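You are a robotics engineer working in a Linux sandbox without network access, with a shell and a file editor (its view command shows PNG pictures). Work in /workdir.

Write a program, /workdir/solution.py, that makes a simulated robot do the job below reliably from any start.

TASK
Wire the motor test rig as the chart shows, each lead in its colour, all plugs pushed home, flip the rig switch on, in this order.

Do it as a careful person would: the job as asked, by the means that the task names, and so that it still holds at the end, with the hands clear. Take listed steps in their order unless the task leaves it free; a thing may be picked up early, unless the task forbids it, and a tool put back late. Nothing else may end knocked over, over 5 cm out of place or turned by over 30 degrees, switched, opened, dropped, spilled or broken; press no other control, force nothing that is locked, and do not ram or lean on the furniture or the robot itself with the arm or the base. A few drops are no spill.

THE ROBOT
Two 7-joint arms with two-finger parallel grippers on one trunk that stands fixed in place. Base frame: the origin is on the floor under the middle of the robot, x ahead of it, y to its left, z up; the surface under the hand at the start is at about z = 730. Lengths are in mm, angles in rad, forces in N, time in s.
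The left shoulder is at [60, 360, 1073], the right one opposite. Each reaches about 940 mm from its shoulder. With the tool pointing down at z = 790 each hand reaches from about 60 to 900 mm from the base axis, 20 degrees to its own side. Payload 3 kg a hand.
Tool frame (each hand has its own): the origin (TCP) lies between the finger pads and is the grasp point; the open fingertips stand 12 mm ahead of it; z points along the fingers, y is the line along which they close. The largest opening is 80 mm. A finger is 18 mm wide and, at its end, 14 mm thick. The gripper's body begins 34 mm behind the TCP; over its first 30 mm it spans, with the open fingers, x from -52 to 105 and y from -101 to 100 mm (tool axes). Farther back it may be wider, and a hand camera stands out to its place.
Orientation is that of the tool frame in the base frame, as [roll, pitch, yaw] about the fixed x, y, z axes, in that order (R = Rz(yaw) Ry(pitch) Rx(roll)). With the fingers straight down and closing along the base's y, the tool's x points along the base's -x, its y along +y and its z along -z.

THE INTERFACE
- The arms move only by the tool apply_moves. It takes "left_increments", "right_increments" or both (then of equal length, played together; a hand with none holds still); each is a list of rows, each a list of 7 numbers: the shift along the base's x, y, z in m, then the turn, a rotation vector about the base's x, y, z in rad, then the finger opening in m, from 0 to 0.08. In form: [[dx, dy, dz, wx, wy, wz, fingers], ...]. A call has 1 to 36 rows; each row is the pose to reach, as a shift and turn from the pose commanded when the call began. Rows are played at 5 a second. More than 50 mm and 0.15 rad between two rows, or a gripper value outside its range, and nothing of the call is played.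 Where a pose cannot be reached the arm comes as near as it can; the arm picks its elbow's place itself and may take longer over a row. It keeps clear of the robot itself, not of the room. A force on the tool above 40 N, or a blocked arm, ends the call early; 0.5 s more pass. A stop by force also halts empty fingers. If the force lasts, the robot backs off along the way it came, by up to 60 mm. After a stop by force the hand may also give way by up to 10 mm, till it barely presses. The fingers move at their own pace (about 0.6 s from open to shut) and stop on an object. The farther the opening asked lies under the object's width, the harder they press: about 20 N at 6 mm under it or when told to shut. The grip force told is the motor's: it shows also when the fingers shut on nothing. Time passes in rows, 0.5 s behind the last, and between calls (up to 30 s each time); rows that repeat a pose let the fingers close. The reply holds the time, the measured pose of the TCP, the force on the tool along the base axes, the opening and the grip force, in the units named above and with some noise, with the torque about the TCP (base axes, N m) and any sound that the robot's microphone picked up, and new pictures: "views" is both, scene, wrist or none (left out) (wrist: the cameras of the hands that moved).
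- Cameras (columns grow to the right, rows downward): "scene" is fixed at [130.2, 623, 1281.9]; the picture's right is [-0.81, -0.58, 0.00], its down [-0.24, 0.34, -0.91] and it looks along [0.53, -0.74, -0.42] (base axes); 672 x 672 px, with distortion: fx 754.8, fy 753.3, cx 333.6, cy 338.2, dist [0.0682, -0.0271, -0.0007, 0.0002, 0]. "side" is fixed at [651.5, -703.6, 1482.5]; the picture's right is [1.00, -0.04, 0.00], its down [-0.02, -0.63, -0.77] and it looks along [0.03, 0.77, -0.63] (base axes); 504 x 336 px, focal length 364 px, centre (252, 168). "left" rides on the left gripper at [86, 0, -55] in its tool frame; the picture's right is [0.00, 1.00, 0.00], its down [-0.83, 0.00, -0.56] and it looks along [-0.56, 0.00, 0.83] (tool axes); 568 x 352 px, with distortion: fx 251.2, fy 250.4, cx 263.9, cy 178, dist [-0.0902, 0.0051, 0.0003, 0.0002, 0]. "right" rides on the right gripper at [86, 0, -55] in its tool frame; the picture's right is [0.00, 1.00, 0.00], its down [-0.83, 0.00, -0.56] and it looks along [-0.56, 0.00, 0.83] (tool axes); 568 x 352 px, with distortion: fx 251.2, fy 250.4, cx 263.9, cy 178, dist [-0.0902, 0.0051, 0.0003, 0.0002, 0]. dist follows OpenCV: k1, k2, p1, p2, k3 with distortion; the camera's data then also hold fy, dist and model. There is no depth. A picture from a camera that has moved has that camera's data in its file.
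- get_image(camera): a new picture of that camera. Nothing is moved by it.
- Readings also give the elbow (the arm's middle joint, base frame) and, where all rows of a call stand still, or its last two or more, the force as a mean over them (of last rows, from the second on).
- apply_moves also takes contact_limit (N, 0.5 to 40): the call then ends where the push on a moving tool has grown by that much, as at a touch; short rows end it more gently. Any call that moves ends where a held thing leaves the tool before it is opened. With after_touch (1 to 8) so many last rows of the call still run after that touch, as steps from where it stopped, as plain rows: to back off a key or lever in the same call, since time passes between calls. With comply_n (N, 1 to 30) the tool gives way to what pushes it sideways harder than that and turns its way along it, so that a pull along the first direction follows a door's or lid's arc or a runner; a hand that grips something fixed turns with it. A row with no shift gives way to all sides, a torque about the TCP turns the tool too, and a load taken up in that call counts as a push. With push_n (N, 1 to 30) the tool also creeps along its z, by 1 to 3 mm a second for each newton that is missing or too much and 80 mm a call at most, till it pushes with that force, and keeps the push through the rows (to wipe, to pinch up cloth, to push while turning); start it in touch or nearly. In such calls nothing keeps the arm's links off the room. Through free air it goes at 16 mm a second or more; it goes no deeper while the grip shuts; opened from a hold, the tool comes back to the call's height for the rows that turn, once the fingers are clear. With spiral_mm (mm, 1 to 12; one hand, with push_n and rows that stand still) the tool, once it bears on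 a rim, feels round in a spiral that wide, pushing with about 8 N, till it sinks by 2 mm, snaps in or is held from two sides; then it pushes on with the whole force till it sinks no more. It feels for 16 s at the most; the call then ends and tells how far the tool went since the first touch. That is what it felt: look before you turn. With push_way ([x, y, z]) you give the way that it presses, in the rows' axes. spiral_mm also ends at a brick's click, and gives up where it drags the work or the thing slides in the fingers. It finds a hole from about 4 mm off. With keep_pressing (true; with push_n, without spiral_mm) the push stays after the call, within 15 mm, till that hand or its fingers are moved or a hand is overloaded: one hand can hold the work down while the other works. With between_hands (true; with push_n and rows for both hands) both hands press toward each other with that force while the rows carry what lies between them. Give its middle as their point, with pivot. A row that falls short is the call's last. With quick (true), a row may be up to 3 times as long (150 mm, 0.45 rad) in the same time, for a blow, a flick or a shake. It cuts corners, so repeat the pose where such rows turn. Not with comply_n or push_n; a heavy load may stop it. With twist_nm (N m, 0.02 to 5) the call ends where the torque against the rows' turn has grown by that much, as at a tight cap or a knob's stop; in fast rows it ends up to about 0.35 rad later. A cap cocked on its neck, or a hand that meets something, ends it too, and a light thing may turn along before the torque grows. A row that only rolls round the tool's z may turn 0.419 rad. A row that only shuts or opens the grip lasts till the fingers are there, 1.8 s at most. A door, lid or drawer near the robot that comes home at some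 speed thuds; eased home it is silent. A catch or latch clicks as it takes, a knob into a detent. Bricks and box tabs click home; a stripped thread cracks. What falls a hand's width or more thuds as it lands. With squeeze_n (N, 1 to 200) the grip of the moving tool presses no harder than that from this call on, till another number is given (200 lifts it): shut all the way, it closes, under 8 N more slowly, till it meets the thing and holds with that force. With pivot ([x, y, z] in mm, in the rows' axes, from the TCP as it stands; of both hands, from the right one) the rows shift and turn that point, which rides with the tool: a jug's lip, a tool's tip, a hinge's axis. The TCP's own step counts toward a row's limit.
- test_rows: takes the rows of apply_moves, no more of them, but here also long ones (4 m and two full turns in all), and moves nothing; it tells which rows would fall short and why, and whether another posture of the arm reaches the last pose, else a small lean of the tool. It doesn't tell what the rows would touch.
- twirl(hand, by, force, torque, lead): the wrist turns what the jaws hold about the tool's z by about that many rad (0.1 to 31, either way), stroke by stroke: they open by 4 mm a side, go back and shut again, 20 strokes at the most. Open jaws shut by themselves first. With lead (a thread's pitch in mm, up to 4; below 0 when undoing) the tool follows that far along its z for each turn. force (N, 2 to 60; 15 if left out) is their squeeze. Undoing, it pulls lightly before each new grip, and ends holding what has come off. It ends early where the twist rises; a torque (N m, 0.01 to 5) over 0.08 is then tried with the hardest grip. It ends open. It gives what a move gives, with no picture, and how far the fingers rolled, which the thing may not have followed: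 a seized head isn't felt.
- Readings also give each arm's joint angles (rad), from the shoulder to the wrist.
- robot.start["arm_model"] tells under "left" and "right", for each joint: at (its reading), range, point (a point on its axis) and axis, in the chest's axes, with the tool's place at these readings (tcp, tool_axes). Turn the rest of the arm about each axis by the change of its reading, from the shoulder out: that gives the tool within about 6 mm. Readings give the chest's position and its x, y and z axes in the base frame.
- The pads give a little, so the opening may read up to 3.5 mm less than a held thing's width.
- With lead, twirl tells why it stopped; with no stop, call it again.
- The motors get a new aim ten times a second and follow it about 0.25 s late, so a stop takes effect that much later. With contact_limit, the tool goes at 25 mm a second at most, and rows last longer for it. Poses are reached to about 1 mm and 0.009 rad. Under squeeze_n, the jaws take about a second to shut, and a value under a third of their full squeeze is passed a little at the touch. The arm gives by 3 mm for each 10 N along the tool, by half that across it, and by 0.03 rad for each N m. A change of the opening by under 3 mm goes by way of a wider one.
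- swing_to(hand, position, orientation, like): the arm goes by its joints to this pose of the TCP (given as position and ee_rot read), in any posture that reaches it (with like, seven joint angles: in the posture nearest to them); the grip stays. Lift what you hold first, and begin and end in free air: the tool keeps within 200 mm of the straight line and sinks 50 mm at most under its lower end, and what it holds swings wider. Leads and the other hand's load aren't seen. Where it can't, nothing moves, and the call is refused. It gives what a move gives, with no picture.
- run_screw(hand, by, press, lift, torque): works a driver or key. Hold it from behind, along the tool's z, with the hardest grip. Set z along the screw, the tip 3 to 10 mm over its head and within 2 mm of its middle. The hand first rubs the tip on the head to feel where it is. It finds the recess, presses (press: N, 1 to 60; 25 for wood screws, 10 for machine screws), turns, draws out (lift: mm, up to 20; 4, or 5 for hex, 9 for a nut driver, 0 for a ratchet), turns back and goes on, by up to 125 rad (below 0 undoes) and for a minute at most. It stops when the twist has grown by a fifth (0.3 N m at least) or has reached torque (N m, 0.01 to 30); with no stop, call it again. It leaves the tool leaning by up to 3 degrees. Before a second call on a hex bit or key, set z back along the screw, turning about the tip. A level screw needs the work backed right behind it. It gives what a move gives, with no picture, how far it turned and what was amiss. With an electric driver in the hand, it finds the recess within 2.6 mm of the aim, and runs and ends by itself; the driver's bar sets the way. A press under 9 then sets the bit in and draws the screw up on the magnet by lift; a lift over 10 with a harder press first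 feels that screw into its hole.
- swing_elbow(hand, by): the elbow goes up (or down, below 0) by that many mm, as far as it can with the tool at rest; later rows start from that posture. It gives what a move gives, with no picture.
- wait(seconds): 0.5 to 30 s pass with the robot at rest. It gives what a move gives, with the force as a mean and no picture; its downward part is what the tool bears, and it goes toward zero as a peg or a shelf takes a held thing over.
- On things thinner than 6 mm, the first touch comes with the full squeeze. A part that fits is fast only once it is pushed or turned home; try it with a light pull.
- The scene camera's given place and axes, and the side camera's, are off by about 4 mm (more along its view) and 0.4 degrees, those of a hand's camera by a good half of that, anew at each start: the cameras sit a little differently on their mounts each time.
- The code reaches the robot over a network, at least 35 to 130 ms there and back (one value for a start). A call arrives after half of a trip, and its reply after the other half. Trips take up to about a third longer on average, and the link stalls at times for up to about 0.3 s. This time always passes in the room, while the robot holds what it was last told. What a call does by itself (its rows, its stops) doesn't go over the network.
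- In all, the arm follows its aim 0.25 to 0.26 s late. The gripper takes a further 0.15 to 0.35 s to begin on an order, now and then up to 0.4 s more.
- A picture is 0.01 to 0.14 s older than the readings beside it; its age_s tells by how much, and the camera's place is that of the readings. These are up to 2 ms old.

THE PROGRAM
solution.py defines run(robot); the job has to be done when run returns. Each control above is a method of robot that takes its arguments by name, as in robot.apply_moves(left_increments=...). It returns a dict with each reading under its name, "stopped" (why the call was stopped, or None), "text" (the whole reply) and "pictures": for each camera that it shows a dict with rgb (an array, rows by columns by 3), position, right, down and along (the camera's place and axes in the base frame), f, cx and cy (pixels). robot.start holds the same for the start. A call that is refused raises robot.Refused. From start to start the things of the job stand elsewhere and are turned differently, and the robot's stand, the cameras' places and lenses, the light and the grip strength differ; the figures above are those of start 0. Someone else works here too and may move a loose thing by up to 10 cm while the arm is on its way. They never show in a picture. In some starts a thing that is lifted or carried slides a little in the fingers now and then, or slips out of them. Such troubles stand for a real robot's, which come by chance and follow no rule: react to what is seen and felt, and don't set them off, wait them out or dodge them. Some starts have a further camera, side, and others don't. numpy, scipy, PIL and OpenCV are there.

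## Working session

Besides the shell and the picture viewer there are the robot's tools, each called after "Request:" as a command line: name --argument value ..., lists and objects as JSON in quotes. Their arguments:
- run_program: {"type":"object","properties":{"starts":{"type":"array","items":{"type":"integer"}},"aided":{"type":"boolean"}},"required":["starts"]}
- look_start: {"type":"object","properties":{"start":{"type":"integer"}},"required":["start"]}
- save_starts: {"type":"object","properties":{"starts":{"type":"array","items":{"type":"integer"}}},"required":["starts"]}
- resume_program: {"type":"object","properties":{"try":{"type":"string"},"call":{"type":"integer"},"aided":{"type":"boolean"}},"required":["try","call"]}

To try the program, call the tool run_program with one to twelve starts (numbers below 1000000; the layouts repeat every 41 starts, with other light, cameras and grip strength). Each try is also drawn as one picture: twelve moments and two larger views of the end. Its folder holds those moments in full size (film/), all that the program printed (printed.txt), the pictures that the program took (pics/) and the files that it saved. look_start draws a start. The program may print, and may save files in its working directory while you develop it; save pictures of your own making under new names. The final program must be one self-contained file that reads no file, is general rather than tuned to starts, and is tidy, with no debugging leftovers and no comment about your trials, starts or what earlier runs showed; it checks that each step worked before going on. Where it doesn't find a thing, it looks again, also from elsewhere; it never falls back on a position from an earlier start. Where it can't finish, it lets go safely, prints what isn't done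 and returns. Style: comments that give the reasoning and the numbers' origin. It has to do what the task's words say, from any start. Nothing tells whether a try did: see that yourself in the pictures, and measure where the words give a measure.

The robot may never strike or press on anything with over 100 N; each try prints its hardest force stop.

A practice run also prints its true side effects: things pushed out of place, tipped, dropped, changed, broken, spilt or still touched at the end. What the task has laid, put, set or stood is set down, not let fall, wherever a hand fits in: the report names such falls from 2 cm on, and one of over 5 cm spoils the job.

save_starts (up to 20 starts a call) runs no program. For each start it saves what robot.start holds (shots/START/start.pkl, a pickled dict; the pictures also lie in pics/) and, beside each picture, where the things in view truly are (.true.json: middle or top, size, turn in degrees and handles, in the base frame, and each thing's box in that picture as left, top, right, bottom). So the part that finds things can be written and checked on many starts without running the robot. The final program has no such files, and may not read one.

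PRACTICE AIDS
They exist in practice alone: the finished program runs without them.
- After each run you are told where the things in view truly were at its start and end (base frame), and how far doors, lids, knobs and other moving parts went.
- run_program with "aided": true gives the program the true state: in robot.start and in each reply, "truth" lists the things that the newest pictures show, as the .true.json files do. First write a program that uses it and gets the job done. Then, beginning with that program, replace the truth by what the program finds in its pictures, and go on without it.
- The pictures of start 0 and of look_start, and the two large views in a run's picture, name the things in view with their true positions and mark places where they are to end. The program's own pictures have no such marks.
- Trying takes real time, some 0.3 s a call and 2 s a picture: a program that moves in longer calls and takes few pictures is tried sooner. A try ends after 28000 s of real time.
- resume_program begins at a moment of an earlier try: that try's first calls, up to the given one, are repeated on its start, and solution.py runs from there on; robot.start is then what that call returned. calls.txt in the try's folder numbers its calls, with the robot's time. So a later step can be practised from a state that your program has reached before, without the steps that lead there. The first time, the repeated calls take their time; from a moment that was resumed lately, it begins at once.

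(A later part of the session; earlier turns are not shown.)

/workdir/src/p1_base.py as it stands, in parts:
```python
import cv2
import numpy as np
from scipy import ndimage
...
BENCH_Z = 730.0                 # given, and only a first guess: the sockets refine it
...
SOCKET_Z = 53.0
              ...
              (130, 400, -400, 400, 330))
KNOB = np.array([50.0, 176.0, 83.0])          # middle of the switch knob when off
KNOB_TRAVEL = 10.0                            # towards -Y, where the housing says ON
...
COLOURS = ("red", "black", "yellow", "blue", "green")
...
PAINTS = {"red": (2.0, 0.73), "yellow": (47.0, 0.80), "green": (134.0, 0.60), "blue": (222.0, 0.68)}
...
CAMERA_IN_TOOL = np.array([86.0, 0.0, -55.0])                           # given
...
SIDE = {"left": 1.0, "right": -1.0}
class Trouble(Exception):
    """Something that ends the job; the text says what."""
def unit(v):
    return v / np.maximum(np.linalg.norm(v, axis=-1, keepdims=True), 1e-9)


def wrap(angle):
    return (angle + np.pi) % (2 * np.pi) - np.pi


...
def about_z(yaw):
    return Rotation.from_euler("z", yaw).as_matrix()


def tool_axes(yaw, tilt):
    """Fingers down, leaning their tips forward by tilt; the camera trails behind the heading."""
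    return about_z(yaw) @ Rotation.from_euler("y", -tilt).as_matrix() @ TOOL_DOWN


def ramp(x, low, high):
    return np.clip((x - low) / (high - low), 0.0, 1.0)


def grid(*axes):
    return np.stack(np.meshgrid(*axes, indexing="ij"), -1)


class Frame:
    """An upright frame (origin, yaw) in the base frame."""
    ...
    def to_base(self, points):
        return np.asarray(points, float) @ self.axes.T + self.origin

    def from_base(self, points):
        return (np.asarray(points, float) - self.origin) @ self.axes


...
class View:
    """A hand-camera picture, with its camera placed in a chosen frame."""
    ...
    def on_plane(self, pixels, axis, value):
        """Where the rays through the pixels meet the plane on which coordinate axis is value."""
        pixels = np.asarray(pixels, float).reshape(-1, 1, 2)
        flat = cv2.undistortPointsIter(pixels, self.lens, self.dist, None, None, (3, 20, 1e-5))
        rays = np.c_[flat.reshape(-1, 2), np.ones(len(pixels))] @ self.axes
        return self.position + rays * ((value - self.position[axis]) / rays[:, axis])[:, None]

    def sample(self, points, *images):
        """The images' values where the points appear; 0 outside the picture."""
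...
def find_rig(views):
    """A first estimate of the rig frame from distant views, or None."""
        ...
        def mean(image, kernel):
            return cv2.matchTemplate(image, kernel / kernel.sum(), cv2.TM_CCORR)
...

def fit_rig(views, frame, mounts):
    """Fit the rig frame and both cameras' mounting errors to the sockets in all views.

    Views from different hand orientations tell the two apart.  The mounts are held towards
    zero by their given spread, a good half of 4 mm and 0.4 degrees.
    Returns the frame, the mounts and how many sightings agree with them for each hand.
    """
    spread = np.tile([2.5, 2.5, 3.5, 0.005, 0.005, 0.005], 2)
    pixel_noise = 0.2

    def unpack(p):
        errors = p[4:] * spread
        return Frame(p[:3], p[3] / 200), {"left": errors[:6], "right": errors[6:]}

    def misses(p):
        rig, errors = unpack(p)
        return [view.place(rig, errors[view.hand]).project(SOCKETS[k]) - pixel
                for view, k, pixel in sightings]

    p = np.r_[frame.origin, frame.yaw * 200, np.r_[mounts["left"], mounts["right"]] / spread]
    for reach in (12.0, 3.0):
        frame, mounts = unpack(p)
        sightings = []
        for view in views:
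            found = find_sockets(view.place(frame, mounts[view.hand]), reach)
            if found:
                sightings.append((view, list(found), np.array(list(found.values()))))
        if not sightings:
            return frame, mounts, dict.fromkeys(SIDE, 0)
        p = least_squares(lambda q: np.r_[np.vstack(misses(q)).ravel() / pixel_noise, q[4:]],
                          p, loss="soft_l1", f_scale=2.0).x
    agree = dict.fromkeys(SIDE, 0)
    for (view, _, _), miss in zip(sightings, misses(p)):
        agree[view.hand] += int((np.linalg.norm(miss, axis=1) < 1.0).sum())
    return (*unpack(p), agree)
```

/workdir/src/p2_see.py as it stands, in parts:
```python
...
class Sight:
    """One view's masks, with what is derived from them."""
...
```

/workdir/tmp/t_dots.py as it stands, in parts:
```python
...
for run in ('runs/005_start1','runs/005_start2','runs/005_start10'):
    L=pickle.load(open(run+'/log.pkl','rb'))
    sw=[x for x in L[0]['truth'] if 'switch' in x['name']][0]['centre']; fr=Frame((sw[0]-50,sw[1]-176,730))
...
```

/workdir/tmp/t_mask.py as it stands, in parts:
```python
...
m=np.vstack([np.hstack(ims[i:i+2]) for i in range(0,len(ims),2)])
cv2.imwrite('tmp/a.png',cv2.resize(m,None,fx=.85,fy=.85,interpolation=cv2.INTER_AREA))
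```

```bash
cd /workdir; cat >> src/p2_see.py <<'EOF'


def read_chart(view):
    """{colour: its two socket numbers} from the chart's row of ten dots, or None.

    The dots stand in the order of the sockets, each in the colour of its lead.
    """
    sight = Sight(view)
    dots = []
    for colour in COLOURS:
        depth = cv2.GaussianBlur(sight.inside[colour], (0, 0), 0.8)
        rows, columns = np.nonzero((depth == ndimage.maximum_filter(depth, 9)) & (depth > 2.2))
        if len(rows):
            pixels = np.c_[columns, rows]
            behind = view.on_plane(pixels, 0, CHART_X)
            keep = (np.abs(behind[:, 1]) < 330) & (behind[:, 2] > 60) & (behind[:, 2] < 300)
            dots += [(colour, spot[1:], size) for spot, size
                     in zip(behind[keep], depth[rows, columns][keep])]
    if len(dots) < 10:
        return None
    spots, sizes = np.array([d[1] for d in dots]), np.array([d[2] for d in dots])
    best = (0.0, None)
    for first, last in combinations(spots, 2):
        way = unit(last - first)
        if np.linalg.norm(last - first) < 150 or abs(way[1]) > 0.2:
            continue
        on_line = np.nonzero(np.abs((spots - first) @ [-way[1], way[0]]) < 4)[0]
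        row = sorted(on_line[np.argsort(-sizes[on_line])[:10]], key=lambda k: -spots[k, 0])
        wiring = {c: tuple(n for n, k in enumerate(row) if dots[k][0] == c) for c in COLOURS}
        # Dots are all of one size, and thicker than the lines and letters round them.
        if all(len(pair) == 2 for pair in wiring.values()) and sizes[row].min() > max(
                best[0], 0.65 * sizes[row].max()):
            best = (sizes[row].min(), wiring)
    return best[1]
EOF
python - <<'EOF'
s=open('src/p1_base.py').read()
s=s.replace("import cv2\n","from itertools import combinations\n\nimport cv2\n",1)
s=s.replace("KNOB = np.array","CHART_X = 250.0                               # about where its row of dots is\nKNOB = np.array",1)
s=s.replace('''def fit_rig(views, frame, mounts):''','''def fit_rig(views, frame, mounts, bench_z, bench_spread):''')
s=s.replace('''    zero by their given spread, a good half of 4 mm and 0.4 degrees.
''','''    zero by their given spread, a good half of 4 mm and 0.4 degrees.  Only the height can't
    be told from a camera's error, so it is held towards bench_z.
''')
s=s.replace('''        p = least_squares(lambda q: np.r_[np.vstack(misses(q)).ravel() / pixel_noise, q[4:]],
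                          p, loss="soft_l1", f_scale=2.0).x''','''        p = least_squares(costs, p).x''')
s=s.replace('''    p = np.r_[frame.origin, frame.yaw * 200''','''    def costs(p):
        # The arcsinh keeps a false sighting from pulling at the rest.
        seen = np.arcsinh(np.vstack(misses(p)).ravel() / pixel_noise)
        return np.r_[seen, p[4:], (p[2] - bench_z) / bench_spread]

    p = np.r_[frame.origin, frame.yaw * 200''')
s=s.replace("pixel_noise = 0.2","pixel_noise = 0.3")
open('src/p1_base.py','w').write(s)
EOF
cat > src/p4_arms.py <<'EOF'
from p2_see import *
#---
# --------------------------------------------------------------------------------------
# The arms.  A pose is [X, Y, Z, yaw, tilt] of the TCP in the rig frame.
# --------------------------------------------------------------------------------------
SHOULDER = np.array([60.0, 360.0])            # given, for the left arm
PARKING = np.array([400.0, 520.0, 1030.0])    # base frame; clear of the other arm's work
TRAVEL_Z = 140.0                              # fingertips above the motor, the tallest part
OPEN = 80.0


def pose(position, yaw=0.0, tilt=0.0):
    return np.r_[position, yaw, tilt].astype(float)


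def shifted(old, x=0.0, y=0.0, z=0.0):
    return old + [x, y, z, 0, 0]


def at_height(old, z):
    return shifted(old, z=z - old[2])


def camera_pose(position, yaw, tilt):
    """The pose that puts the hand's camera at the position."""
    return pose(np.asarray(position) - tool_axes(yaw, tilt) @ CAMERA_IN_TOOL, yaw, tilt)


class Arms:
    """Moves one hand at a time; the other is parked, since the hands are 200 mm wide."""

    def __init__(self, robot):
        self.robot, self.reply = robot, robot.start
        self.frame = Frame((0, 0, BENCH_Z))
        self.mounts = {hand: np.zeros(6) for hand in SIDE}
        self.hand, self.opening = None, OPEN

    def reading(self, name, hand=None):
        return self.reply[f"{hand or self.hand}_{name}"]

    def axes(self, hand=None):
        """The tool's axes in the rig frame."""
        return self.frame.axes.T @ Rotation.from_euler("xyz", self.reading("ee_rot", hand)).as_matrix()

    def pose(self, hand=None):
        axes = self.axes(hand)
        return self.unwound(pose(self.frame.from_base(self.reading("position", hand)),
                                 np.arctan2(-axes[0, 1], axes[1, 1]), np.arcsin(-axes[2, 0])), hand)

    def from_shoulder(self, position, hand):
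        return self.frame.to_base(position)[:2] - SHOULDER * [1, SIDE[hand]]

    def easy_yaw(self, goal, hand):
        """The yaw that leaves the last joint in the middle of its range (from arm_model)."""
        x, y = self.from_shoulder(goal[:3], hand)
        return np.arctan2(y, x) - self.frame.yaw - SIDE[hand] * np.pi / 4

    def unwound(self, goal, hand=None):
        """The same pose, with the yaw that the wrist reaches without passing its stop."""
        middle = self.easy_yaw(goal, hand or self.hand)
        return pose(goal[:3], middle + wrap(goal[3] - middle), goal[4])

    def strain(self, poses, hand):
        """0 where all poses are well in the arm's reach, about 1 at its limits."""
        worst = 0.0
        for goal in poses:
            # The wrist is 215 mm behind the TCP; it reaches 320 to 790 mm from the shoulder.
            wrist = goal[:3] - 215 * tool_axes(*goal[3:])[:, 2]
            reach = np.linalg.norm(self.from_shoulder(wrist, hand))
            twist = abs(wrap(goal[3] - self.easy_yaw(goal, hand)))      # its stop is at 2.86
            worst = max(worst, (reach - 700) / 85, (380 - reach) / 80, (twist - 2.2) / 0.55)
        return worst

    def easier_hand(self, poses):
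        """The hand that reaches the poses best; a change of hands has to be worth it."""
        return min(SIDE, key=lambda hand: self.strain(poses, hand) + 0.3 * (hand != self.hand))

    def rows(self, poses, opening):
        here, axes = self.pose()[:3], self.axes()
        return [[*(self.frame.axes @ (goal[:3] - here) / 1000),
                 *(self.frame.axes @ Rotation.from_matrix(tool_axes(*goal[3:]) @ axes.T).as_rotvec()),
                 opening / 1000] for goal in poses]

    def steps(self, path, length, turn):
        poses, last = [], self.pose()
        for goal in map(self.unwound, path):
            change = goal - last
            count = int(max(np.linalg.norm(change[:3]) / length, np.abs(change[3:]).sum() / turn)) + 1
            poses += list(np.linspace(last, goal, count + 1)[1:])
            last = goal
        return poses

    def can_reach(self, path):
        rows = self.rows(self.steps(path, 1000, 0.8), self.opening)
        return "would fall short" not in self.robot.test_rows(
            **{self.hand + "_increments": rows[:36]})["text"]

    def play(self, rows, **options):
        self.reply = self.robot.apply_moves(**{self.hand + "_increments": rows}, **options)
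        return not self.reply["stopped"]

    def hold(self, count, opening=None, **options):
        self.opening = self.opening if opening is None else opening
        return self.play([[0.0] * 6 + [self.opening / 1000]] * count, **options)

    def move(self, *path, opening=None, step=40.0, settle=0, views="none", **options):
        """Go through the poses, step mm a row.  False if stopped or fallen short."""
        self.opening = self.opening if opening is None else opening
        poses = self.steps(path, step, 0.13 * min(step / 25, 1))
        while poses:
            # A call has at most 36 rows, and its rotation vectors must stay under half a turn.
            start = self.pose()
            count = next((n for n, p in enumerate(poses) if n == 32 or abs(p[3] - start[3]) > 2.4),
                         len(poses))
            part, poses = poses[:count], poses[count:]
            rows = self.rows(part + part[-1:] * (0 if poses else settle), self.opening)
            if not self.play(rows, views="none" if poses else views, **options):
                return False
        return self.miss(path[-1]) < 8

    def miss(self, goal):
        """How far the hand is from a pose, in mm; a turn counts as at 60 mm from the TCP."""
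        turn = Rotation.from_matrix(tool_axes(*goal[3:]) @ self.axes().T).magnitude()
        return max(np.linalg.norm(self.pose()[:3] - goal[:3]), 60 * turn)

    def trim(self, goal):
        """Take out the millimetre or so that friction leaves after a move."""
        for _ in range(2):
            if self.miss(goal) > 0.8:
                self.move(goal, settle=1)

    def rise(self, z=TRAVEL_Z):
        """Straight up, by feel; if a cable has caught the hand, slip out from under it."""
        for way in ((0, 0), (25, 0), (-50, 0), (25, 30), (0, -60)):
            here = self.pose()
            if here[2] > z - 5:
                return
            if any(way):
                aside = about_z(here[3]) @ [*way, 0]
                aside[0] = min(aside[0], max(-40 - here[0], 0))         # never into the rig
                self.move(shifted(here, *aside), contact_limit=8)
            # Only the first 90 mm are among the cables.
            if self.pose()[2] > 85 or self.move(at_height(self.pose(), min(z, 90)), contact_limit=12):
                self.move(at_height(self.pose(), z))
        if self.pose()[2] < z - 20:
            raise Trouble(f"the {self.hand} hand is caught and can't rise")

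    def travel(self, goal, **options):
        """To a pose in free air, over the top of everything."""
        self.rise()
        over = [at_height(goal, TRAVEL_Z)] if goal[2] < TRAVEL_Z else []
        return self.move(*over, goal, **options)

    def park(self):
        if self.hand:
            place = pose(self.frame.from_base(PARKING * [1, SIDE[self.hand], 1]), -self.frame.yaw)
            self.rise()
            # High over the things beside the rig, and further if the first go falls short.
            if not (self.move(at_height(self.pose(), max(self.pose()[2], 220)), place, opening=OPEN)
                    or self.move(place) or self.miss(place) < 60):
                raise Trouble(f"the {self.hand} hand doesn't get out of the way")
        self.hand = None

    def use(self, hand):
        if hand != self.hand:
            self.park()
            self.hand, self.opening = hand, OPEN

    def view(self):
        return View(self.reply, self.hand).place(self.frame, self.mounts[self.hand])

    def look_from(self, goal, hand=None, opening=OPEN):
        """A picture from the pose, or from as near to it as the arm gets."""
        self.use(hand or self.easier_hand([goal]))
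        self.travel(goal, opening=opening, settle=2, views="wrist")
        if self.hand not in self.reply["pictures"]:
            self.hold(2, views="wrist")
        return self.view()
EOF
cat > src/p5_job.py <<'EOF'
from p4_arms import *
#---
class Job:
    def __init__(self, robot):
        self.arms = Arms(robot)

    def locate(self):
        """Find the rig, and learn how each camera sits on its hand."""
        arms = self.arms
        for hand in SIDE:
            arms.hand = hand
            arms.park()
        views, frame = [], None
        for x, y, z in ((330, 60, 290), (330, -60, 290), (300, -260, 330), (300, 260, 330),
                        (420, 0, 330), (220, 0, 360)):
            views.append(arms.look_from(camera_pose((x, y, z), 0, 0.1)).place(Frame(), np.zeros(6)))
            frame = find_rig(views) if len(views) > 1 else None
            if frame:
                break
        else:
            raise Trouble("the rig's sockets aren't to be seen")
        arms.frame = frame
        self.socket_views = []
        for hand in sorted(SIDE, key=lambda h: h != arms.hand):
            for yaw, tilt, distance in ((-0.6, 0.15, 170), (0, 0.25, 200), (0.6, 0.15, 170), (0, -0.1, 160)):
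                line = tool_axes(yaw, tilt) @ [-0.44, 0, 0.9]
                spots = [camera_pose([0, y, SOCKET_Z] - distance * line, yaw, tilt)
                         for y in np.array([60, 100, 140, 180, 20, -20, -60, -100]) * SIDE[hand]]
                goal = min(spots, key=lambda spot: max(arms.strain([spot], hand), 0.5))
                self.socket_views.append(arms.look_from(goal, hand))
        arms.frame, arms.mounts, agree = fit_rig(self.socket_views, arms.frame, arms.mounts, BENCH_Z, 0.5)
        print("rig", arms.frame.origin.round(1), round(arms.frame.yaw, 4), agree)

    def chart(self):
        for x, y, z, tilt in ((-170, 0, 200, 0.45), (-150, 60, 210, 0.5), (-150, -60, 210, 0.5),
                              (-220, 0, 230, 0.55)):
            wiring = read_chart(self.arms.look_from(camera_pose((x, y, z), 0, tilt)))
            if wiring:
                return wiring
        raise Trouble("the chart can't be read")

    def survey(self):
        spots = [(-130 - 120 * (n % 2), y) for n, y in enumerate(np.linspace(285, -285, 7))]
        if self.arms.hand == "right":
            spots.reverse()
        return [self.arms.look_from(camera_pose((x, y, 235), 0, -0.35)) for x, y in spots]


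def run(robot):
    job = Job(robot)
    job.locate()
    print(job.chart())
    job.survey()
    job.arms.park()
EOF
cat > build.py <<'EOF'
import sys,glob
parts=sorted(glob.glob('src/p[0-9]_*.py'))
out=[]
for p in parts:
    s=open(p).read()
    if '#---\n' in s: s=s.split('#---\n',1)[1]
    out.append(s.strip('\n'))
text='\n\n\n'.join(out)+'\n'
if sys.argv[1]!='final':
    for extra in sys.argv[2:]: text+='\n\n'+open(extra).read()
    text+='\n\n'+open('src/dev_tail.py').read()
open('solution.py','w').write(text)
print(len(text.split('\n')),'lines')
EOF
cat > src/dev_tail.py <<'EOF'
_run = run
def run(robot):
    import pickle, sys, traceback
    log = []
    class Proxy:
        start = robot.start
        Refused = robot.Refused
        def __getattr__(self, name):
            def call(**kw):
                r = getattr(robot, name)(**kw)
                f, names, arms = sys._getframe(1), [], None
                while f:
                    names.append(f.f_code.co_name)
                    if arms is None and isinstance(f.f_locals.get('self'), Arms): arms = f.f_locals['self']
                    f = f.f_back
                e = dict(r); e['stack'] = names; e['call'] = name; e['kw'] = kw
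                if arms: e['hand'] = arms.hand; e['frame'] = (arms.frame.origin.copy(), arms.frame.yaw); e['mounts'] = dict(arms.mounts)
                log.append(e)
                return r
            return call
    try:
        _run(Proxy())
    except Exception:
        traceback.print_exc(file=sys.stdout)
    finally:
        pickle.dump(log, open('log.pkl', 'wb'))
EOF
python build.py dev; python -c "import solution"
```

```text
623 lines
```

Request:
run_program --starts '[20,2,1]' --aided true

```text
start 20: the program ran to its end; ended at 47 s after 17 calls; force stops 0; side effects: none; picture: runs/006_start20/film.png
truly, at the start (base frame, mm): red test lead middle [522.0, 245.0, 746.0]; red test plug middle [619.0, 233.0, 736.0], turned 78.0 degrees; red test plug middle [607.0, 211.0, 736.0], turned 158.0 degrees; black test lead middle [580.0, 254.0, 741.0]; black test plug middle [673.0, 269.0, 736.0], turned 92.0 degrees; black test plug middle [678.0, 237.0, 736.0], turned 85.0 degrees; green test lead middle [563.0, 161.0, 733.0]; green test plug middle [662.0, 151.0, 736.0], turned 75.0 degrees; green test plug middle [645.0, 108.0, 736.0], turned 69.0 degrees; yellow test lead middle [591.0, 48.0, 733.0]; yellow test plug middle [686.0, 72.0, 736.0], turned 91.0 degrees; yellow test plug middle [686.0, 26.0, 736.0], turned 91.0 degrees; blue test lead middle [590.0, -135.0, 733.0]; blue test plug middle [674.0, -85.0, 736.0], turned 107.0 degrees; blue test plug middle [688.0, -129.0, 736.0], turned 107.0 degrees; rig switch middle [770.0, 207.0, 813.0], slid to 0.0 (shut 0.0, open 10.0)
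truly, at the end (base frame, mm): red test lead middle [522.0, 245.0, 746.0]; red test plug middle [619.0, 233.0, 736.0], turned 78.0 degrees; red test plug middle [607.0, 211.0, 736.0], turned 158.0 degrees; black test lead middle [580.0, 254.0, 741.0]; black test plug middle [673.0, 269.0, 736.0], turned 92.0 degrees; black test plug middle [678.0, 237.0, 736.0], turned 85.0 degrees; green test lead middle [563.0, 161.0, 733.0]; green test plug middle [662.0, 151.0, 736.0], turned 75.0 degrees; green test plug middle [645.0, 108.0, 736.0], turned 69.0 degrees; yellow test lead middle [591.0, 48.0, 733.0]; yellow test plug middle [686.0, 72.0, 736.0], turned 91.0 degrees; yellow test plug middle [686.0, 26.0, 736.0], turned 91.0 degrees; blue test lead middle [590.0, -135.0, 733.0]; blue test plug middle [674.0, -85.0, 736.0], turned 107.0 degrees; blue test plug middle [688.0, -129.0, 736.0], turned 107.0 degrees; rig switch middle [770.0, 207.0, 813.0], slid to 0.0 (shut 0.0, open 10.0)
truly, parts that move: rig switch slides from 0 (shut) to 10 (open) mm: 0 at the start, 0 to 0 on the way, 0 at the end
rig [720.   31.  730.4] -0.0008 {'left': 28, 'right': 30}
Traceback (most recent call last):
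  File "solution.py", line 618, in run
    _run(Proxy())
    ~~~~^^^^^^^^^
  File "solution.py", line 592, in run
    print(job.chart())
          ~~~~~~~~~^^
  File "solution.py", line 580, in chart
    raise Trouble("the chart can't be read")
<run_path>.Trouble: the chart can't be read

start 2: the program ran to its end; ended at 45 s after 17 calls; force stops 0; side effects: none; picture: runs/006_start2/film.png
truly, at the start (base frame, mm): red test lead middle [400.0, 193.0, 734.0]; red test plug middle [494.0, 224.0, 736.0], turned 98.0 degrees; red test plug middle [497.0, 183.0, 736.0], turned 94.0 degrees; black test lead middle [342.0, 116.0, 733.0]; black test plug middle [437.0, 141.0, 736.0], turned 93.0 degrees; black test plug middle [438.0, 93.0, 736.0], turned 90.0 degrees; green test lead middle [428.0, 146.0, 733.0]; green test plug middle [525.0, 126.0, 736.0], turned 66.0 degrees; green test plug middle [505.0, 85.0, 736.0], turned 65.0 degrees; yellow test lead middle [355.0, -54.0, 733.0]; yellow test plug middle [452.0, -39.0, 736.0], turned 86.0 degrees; yellow test plug middle [448.0, -85.0, 736.0], turned 86.0 degrees; blue test lead middle [395.0, -170.0, 733.0]; blue test plug middle [483.0, -129.0, 736.0], turned 102.0 degrees; blue test plug middle [493.0, -174.0, 736.0], turned 102.0 degrees; rig switch middle [620.0, 207.0, 813.0], slid to 0.0 (shut 0.0, open 10.0)
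truly, at the end (base frame, mm): red test lead middle [400.0, 193.0, 734.0]; red test plug middle [494.0, 224.0, 736.0], turned 98.0 degrees; red test plug middle [497.0, 183.0, 736.0], turned 94.0 degrees; black test lead middle [342.0, 116.0, 733.0]; black test plug middle [437.0, 141.0, 736.0], turned 93.0 degrees; black test plug middle [438.0, 93.0, 736.0], turned 90.0 degrees; green test lead middle [428.0, 146.0, 733.0]; green test plug middle [525.0, 126.0, 736.0], turned 66.0 degrees; green test plug middle [505.0, 85.0, 736.0], turned 65.0 degrees; yellow test lead middle [355.0, -54.0, 733.0]; yellow test plug middle [452.0, -39.0, 736.0], turned 86.0 degrees; yellow test plug middle [448.0, -85.0, 736.0], turned 86.0 degrees; blue test lead middle [395.0, -170.0, 733.0]; blue test plug middle [483.0, -129.0, 736.0], turned 102.0 degrees; blue test plug middle [493.0, -174.0, 736.0], turned 102.0 degrees; rig switch middle [620.0, 207.0, 813.0], slid to 0.0 (shut 0.0, open 10.0)
truly, parts that move: rig switch slides from 0 (shut) to 10 (open) mm: 0 at the start, 0 to 0 on the way, 0 at the end
rig [569.5  31.5 729.8] 0.0044 {'left': 33, 'right': 29}
Traceback (most recent call last):
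  File "solution.py", line 618, in run
    _run(Proxy())
    ~~~~^^^^^^^^^
  File "solution.py", line 592, in run
    print(job.chart())
          ~~~~~~~~~^^
  File "solution.py", line 580, in chart
    raise Trouble("the chart can't be read")
<run_path>.Trouble: the chart can't be read

start 1: the program ran to its end; ended at 45 s after 17 calls; force stops 0; side effects: none; picture: runs/006_start1/film.png
truly, at the start (base frame, mm): red test lead middle [621.0, 121.0, 733.0]; red test plug middle [703.0, 173.0, 736.0], turned 110.0 degrees; red test plug middle [720.0, 132.0, 736.0], turned 105.0 degrees; black test lead middle [633.0, 80.0, 734.0]; black test plug middle [730.0, 58.0, 736.0], turned 65.0 degrees; black test plug middle [708.0, 17.0, 736.0], turned 65.0 degrees; green test lead middle [630.0, -20.0, 733.0]; green test plug middle [722.0, -55.0, 736.0], turned 55.0 degrees; green test plug middle [696.0, -93.0, 736.0], turned 55.0 degrees; yellow test lead middle [569.0, -207.0, 733.0]; yellow test plug middle [655.0, -160.0, 736.0], turned 105.0 degrees; yellow test plug middle [667.0, -205.0, 736.0], turned 105.0 degrees; blue test lead middle [621.0, -291.0, 733.0]; blue test plug middle [716.0, -269.0, 736.0], turned 89.0 degrees; blue test plug middle [716.0, -315.0, 736.0], turned 89.0 degrees; rig switch middle [820.0, 107.0, 813.0], slid to 0.0 (shut 0.0, open 10.0)
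truly, at the end (base frame, mm): red test lead middle [621.0, 121.0, 733.0]; red test plug middle [703.0, 173.0, 736.0], turned 110.0 degrees; red test plug middle [720.0, 132.0, 736.0], turned 105.0 degrees; black test lead middle [633.0, 80.0, 734.0]; black test plug middle [730.0, 58.0, 736.0], turned 65.0 degrees; black test plug middle [708.0, 17.0, 736.0], turned 65.0 degrees; green test lead middle [630.0, -20.0, 733.0]; green test plug middle [722.0, -55.0, 736.0], turned 55.0 degrees; green test plug middle [696.0, -93.0, 736.0], turned 55.0 degrees; yellow test lead middle [569.0, -207.0, 733.0]; yellow test plug middle [655.0, -160.0, 736.0], turned 105.0 degrees; yellow test plug middle [667.0, -205.0, 736.0], turned 105.0 degrees; blue test lead middle [621.0, -291.0, 733.0]; blue test plug middle [716.0, -269.0, 736.0], turned 89.0 degrees; blue test plug middle [716.0, -315.0, 736.0], turned 89.0 degrees; rig switch middle [820.0, 107.0, 813.0], slid to 0.0 (shut 0.0, open 10.0)
truly, parts that move: rig switch slides from 0 (shut) to 10 (open) mm: 0 at the start, 0 to 0 on the way, 0 at the end
rig [769.5 -69.  730.4] 0.0002 {'left': 23, 'right': 32}
Traceback (most recent call last):
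  File "solution.py", line 618, in run
    _run(Proxy())
    ~~~~^^^^^^^^^
  File "solution.py", line 592, in run
    print(job.chart())
          ~~~~~~~~~^^
  File "solution.py", line 580, in chart
    raise Trouble("the chart can't be read")
<run_path>.Trouble: the chart can't be read
```

```bash
cd /workdir; cat > tmp/lg.py <<'EOF'
import sys,pickle,time; sys.path.insert(0,'src')
from p1_base import *
np.set_printoptions(precision=1,suppress=True,linewidth=220)
def load(run): return pickle.load(open(run+'/log.pkl','rb'))
def mkview(r):
    h=r['hand']; return View(r,h).place(Frame(*r['frame']),r['mounts'][h])
def pics(L,*names): return [r for r in L if r.get('pictures') and r['hand'] in r['pictures'] and (not names or any(n in r['stack'] for n in names))]
def show(ims,cols,sc=1,out='tmp/a.png'):
    ims=[cv2.resize(np.ascontiguousarray(i).clip(0,255).astype(np.uint8),None,fx=sc,fy=sc,interpolation=cv2.INTER_CUBIC if sc>1 else cv2.INTER_AREA) for i in ims]
    while len(ims)%cols: ims.append(ims[0]*0)
    cv2.imwrite(out,np.vstack([np.hstack(ims[i:i+cols]) for i in range(0,len(ims),cols)]))
def bgr(r,label=True,im=None):
    im=(r['pictures'][r['hand']]['rgb'][:,:,::-1] if im is None else im)[::-1,::-1].copy()
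    if label: cv2.putText(im,f"{r['t']} {r['hand'][0]} "+'<'.join([s for s in r['stack'] if s not in('play','move','travel','hold','look_from','run','call','<listcomp>')][:2]),(5,15),0,.55,(0,255,255),1)
    return im
if __name__=='__main__':
    L=load(sys.argv[1]); names=[n for n in sys.argv[2].split(',') if n]
    R=pics(L,*names)
    if len(sys.argv)>5:
        a=sys.argv[5]
        if a.startswith('t'): lo,hi=map(float,a[1:].split(',')); R=[r for r in R if lo<=r['t']<=hi]
        else: R=R[eval('slice('+a+')')]
    show([bgr(r) for r in R],int(sys.argv[3]),float(sys.argv[4]))
EOF
python - <<'EOF'
import sys; sys.path.insert(0,'tmp')
from lg import *
from p2_see import *
ims=[]
for run in ('runs/006_start20','runs/006_start2','runs/006_start1'):
    R=pics(load(run),'chart')
    ims+=[bgr(R[0]),bgr(R[1])]
    s=Sight(mkview(R[0])); COL={'red':(0,0,255),'black':(255,255,255),'green':(0,200,0),'yellow':(0,220,240),'blue':(255,100,0)}
    ims.append(sum(s.mask[c][...,None]*np.array(COL[c]) for c in COLOURS)[::-1,::-1])
show(ims,3,1.1)
EOF
```

```text
(no output)
```

View /workdir/tmp/a.png

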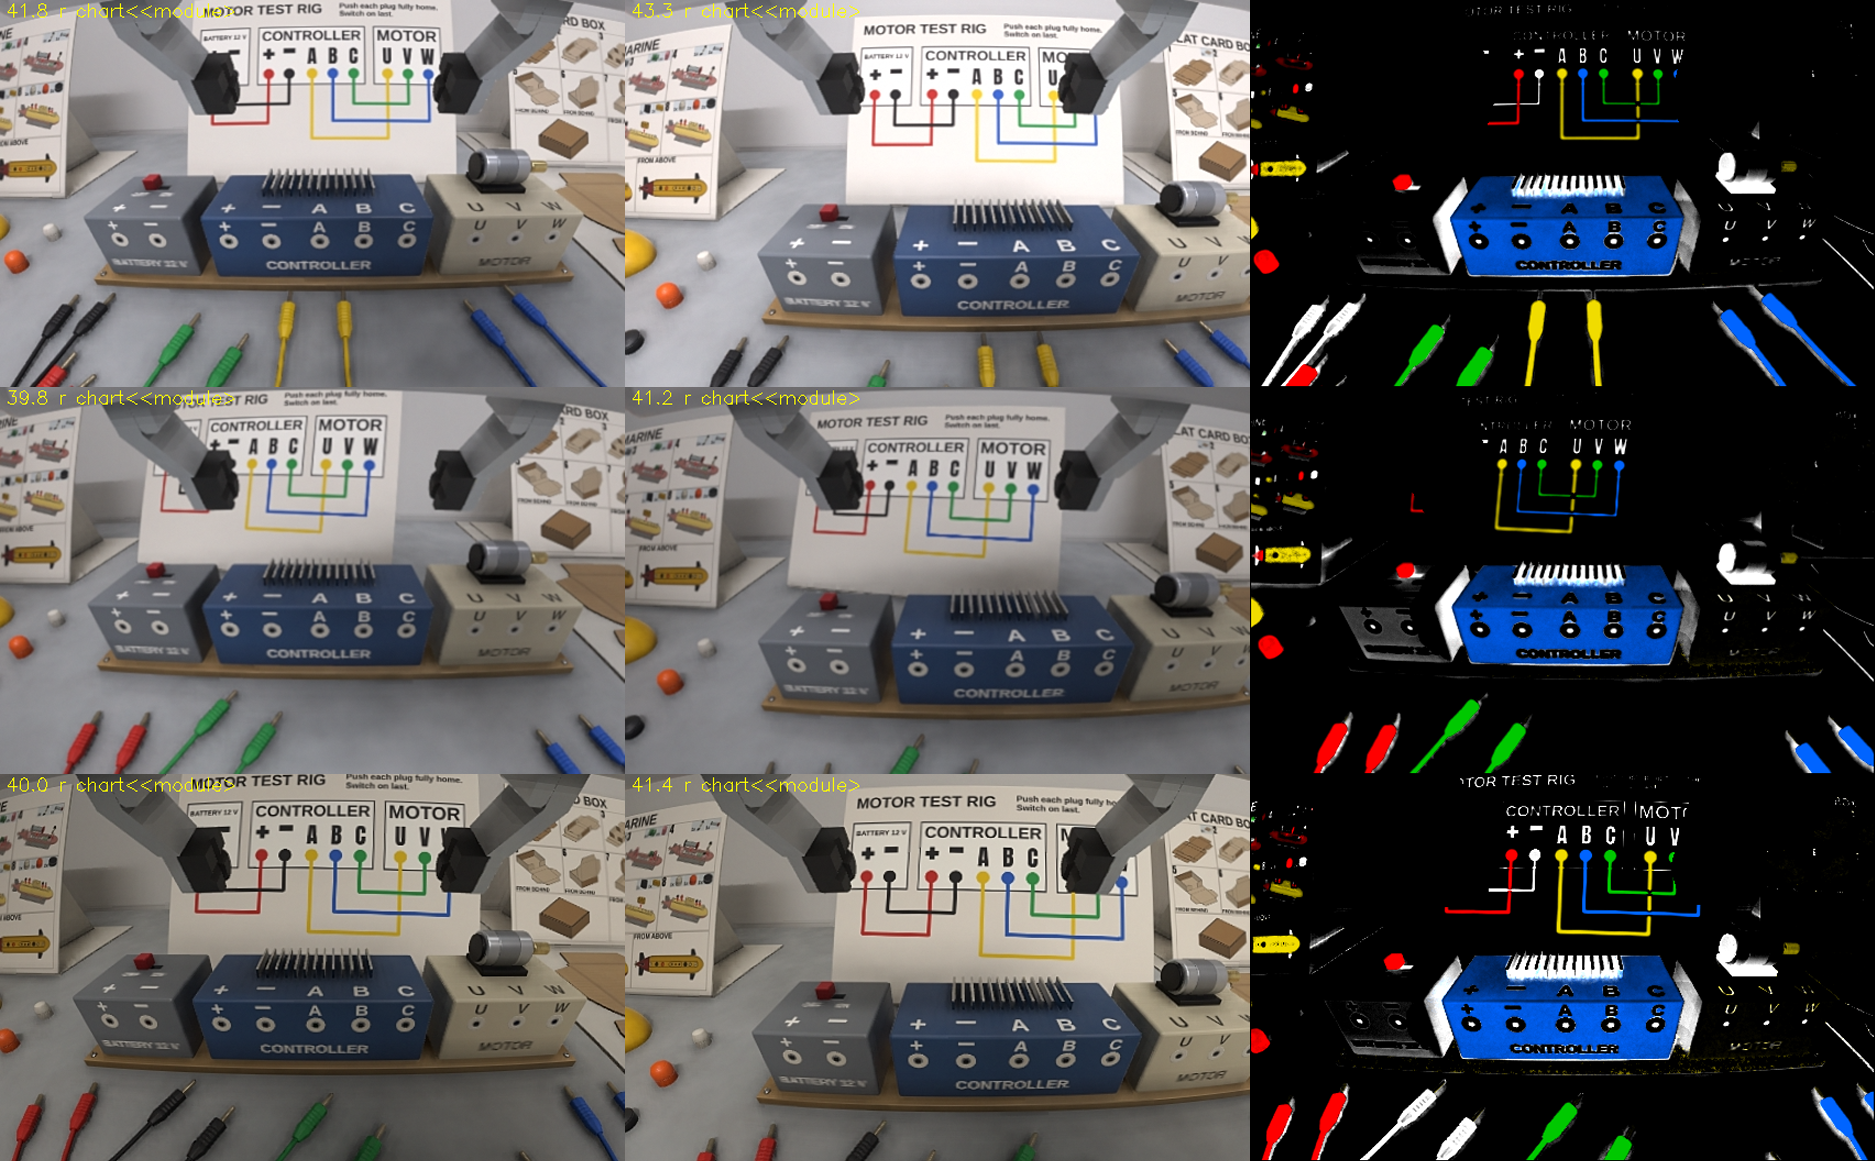

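```bash
cd /workdir; cat > src/p2_see.py <<'EOF'
from p1_base import *
#---
# --------------------------------------------------------------------------------------
# Colours and the chart
# --------------------------------------------------------------------------------------
def colour_masks(rgb, white, size):
    """For each lead colour, the share of each pixel that shows it.

    Dividing by white removes exposure and colour cast.  The hand's shadow halves the light,
    so darkness is judged against the picture with all that is under size pixels painted over.
    """
    image = (rgb / np.maximum(white, 1)).astype(np.float32)
    hue, saturation, value = cv2.split(cv2.cvtColor(image, cv2.COLOR_RGB2HSV))
    disc = cv2.getStructuringElement(cv2.MORPH_ELLIPSE, (int(size) | 1,) * 2)
    around = cv2.morphologyEx(cv2.GaussianBlur(value, (0, 0), 0.7), cv2.MORPH_CLOSE, disc)
    shade = value / around.clip(0.1, 1.15)
    masks = {"black": ramp(shade, 0.72, 0.35) * ramp(saturation * shade, 0.22, 0.12)}
    for colour, (own_hue, own_saturation) in PAINTS.items():
        # Wood and cardboard (hue 30 to 36) lie close to yellow, hence its narrow band.
        band = (11.0, 7.0) if colour == "yellow" else (24.0, 14.0)
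        masks[colour] = (ramp(np.abs((hue - own_hue + 180) % 360 - 180), *band)
                         * ramp(saturation / own_saturation, 0.25, 0.85) * ramp(shade, 0.15, 0.3))
    return masks


def depth_inside(mask):
    """For each pixel of a mask, its distance from the edge."""
    return cv2.distanceTransform(mask.astype(np.uint8), cv2.DIST_L2, 5).clip(0, 99)


def read_chart(views):
    """{colour: its two socket numbers} from the chart's row of ten dots, or None.

    The dots stand in the order of the sockets, each in the colour of its lead.  The views
    are from one spot, so they fit together on any plane; a pixel of the mosaic is 1 mm.
    """
    plane = grid([CHART_X], np.arange(330, -330, -1.0), np.arange(70, 280, 1.0))[0]
    samples = [view.sample(plane, view.rgb, view.clear) for view in views]
    weight = sum(clear for _, clear in samples)
    rgb = sum(rgb * clear[..., None] for rgb, clear in samples) / np.maximum(weight, 1e-3)[..., None]
    seen = weight > 0.5
    if seen[230:430].mean() < 0.3:
        return None
    paper = np.median(rgb[230:430][seen[230:430]], axis=0)
    dots = []
    for colour, mask in colour_masks(np.where(seen[..., None], rgb, paper), paper, 25).items():
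        depth = cv2.GaussianBlur(depth_inside(mask > 0.4), (0, 0), 1.0)
        peaks, count = ndimage.label((depth == ndimage.maximum_filter(depth, 15)) & (depth > 3.5))
        dots += [(depth[spot], spot, colour)
                 for spot in ndimage.maximum_position(depth, peaks, range(1, count + 1))]
    dots.sort(reverse=True)
    best = (0.0, None)
    for (_, first, _), (_, last, _) in combinations(dots, 2):
        span = np.subtract(last, first)
        if abs(span[0]) < 150 or abs(span[1]) > 0.2 * abs(span[0]):
            continue
        across = unit(np.array([-span[1], span[0]], float))
        row = [dot for dot in dots if abs(np.subtract(dot[1], first) @ across) < 4][:10]
        colours = [colour for _, _, colour in sorted(row, key=lambda dot: dot[1])]
        wiring = {c: tuple(n for n, k in enumerate(colours) if k == c) for c in COLOURS}
        # The dots are all of one size, and thicker than the lines and letters round them.
        if all(len(pair) == 2 for pair in wiring.values()) and row[-1][0] > max(
                best[0], 0.6 * row[0][0]):
            best = (row[-1][0], wiring)
    return best[1]
EOF
python - <<'EOF'
s=open('src/p5_job.py').read()
a=s.index("    def chart(self)"); b=s.index("    def survey")
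s=s[:a]+'''    def chart(self):
        for x, y, z, tilt in ((-170, 0, 200, 0.45), (-150, 70, 210, 0.5), (-150, -70, 210, 0.5),
                              (-220, 0, 230, 0.55)):
            poses = [camera_pose((x, y, z), yaw, tilt) for yaw in (-0.25, 0.25)]
            hand = self.arms.easier_hand(poses)
            wiring = read_chart([self.arms.look_from(goal, hand) for goal in poses])
            if wiring:
                return wiring
        raise Trouble("the chart can't be read")

'''+s[b:]
open('src/p5_job.py','w').write(s)
EOF
python build.py dev; python -c "import solution"
```

```text
605 lines
```

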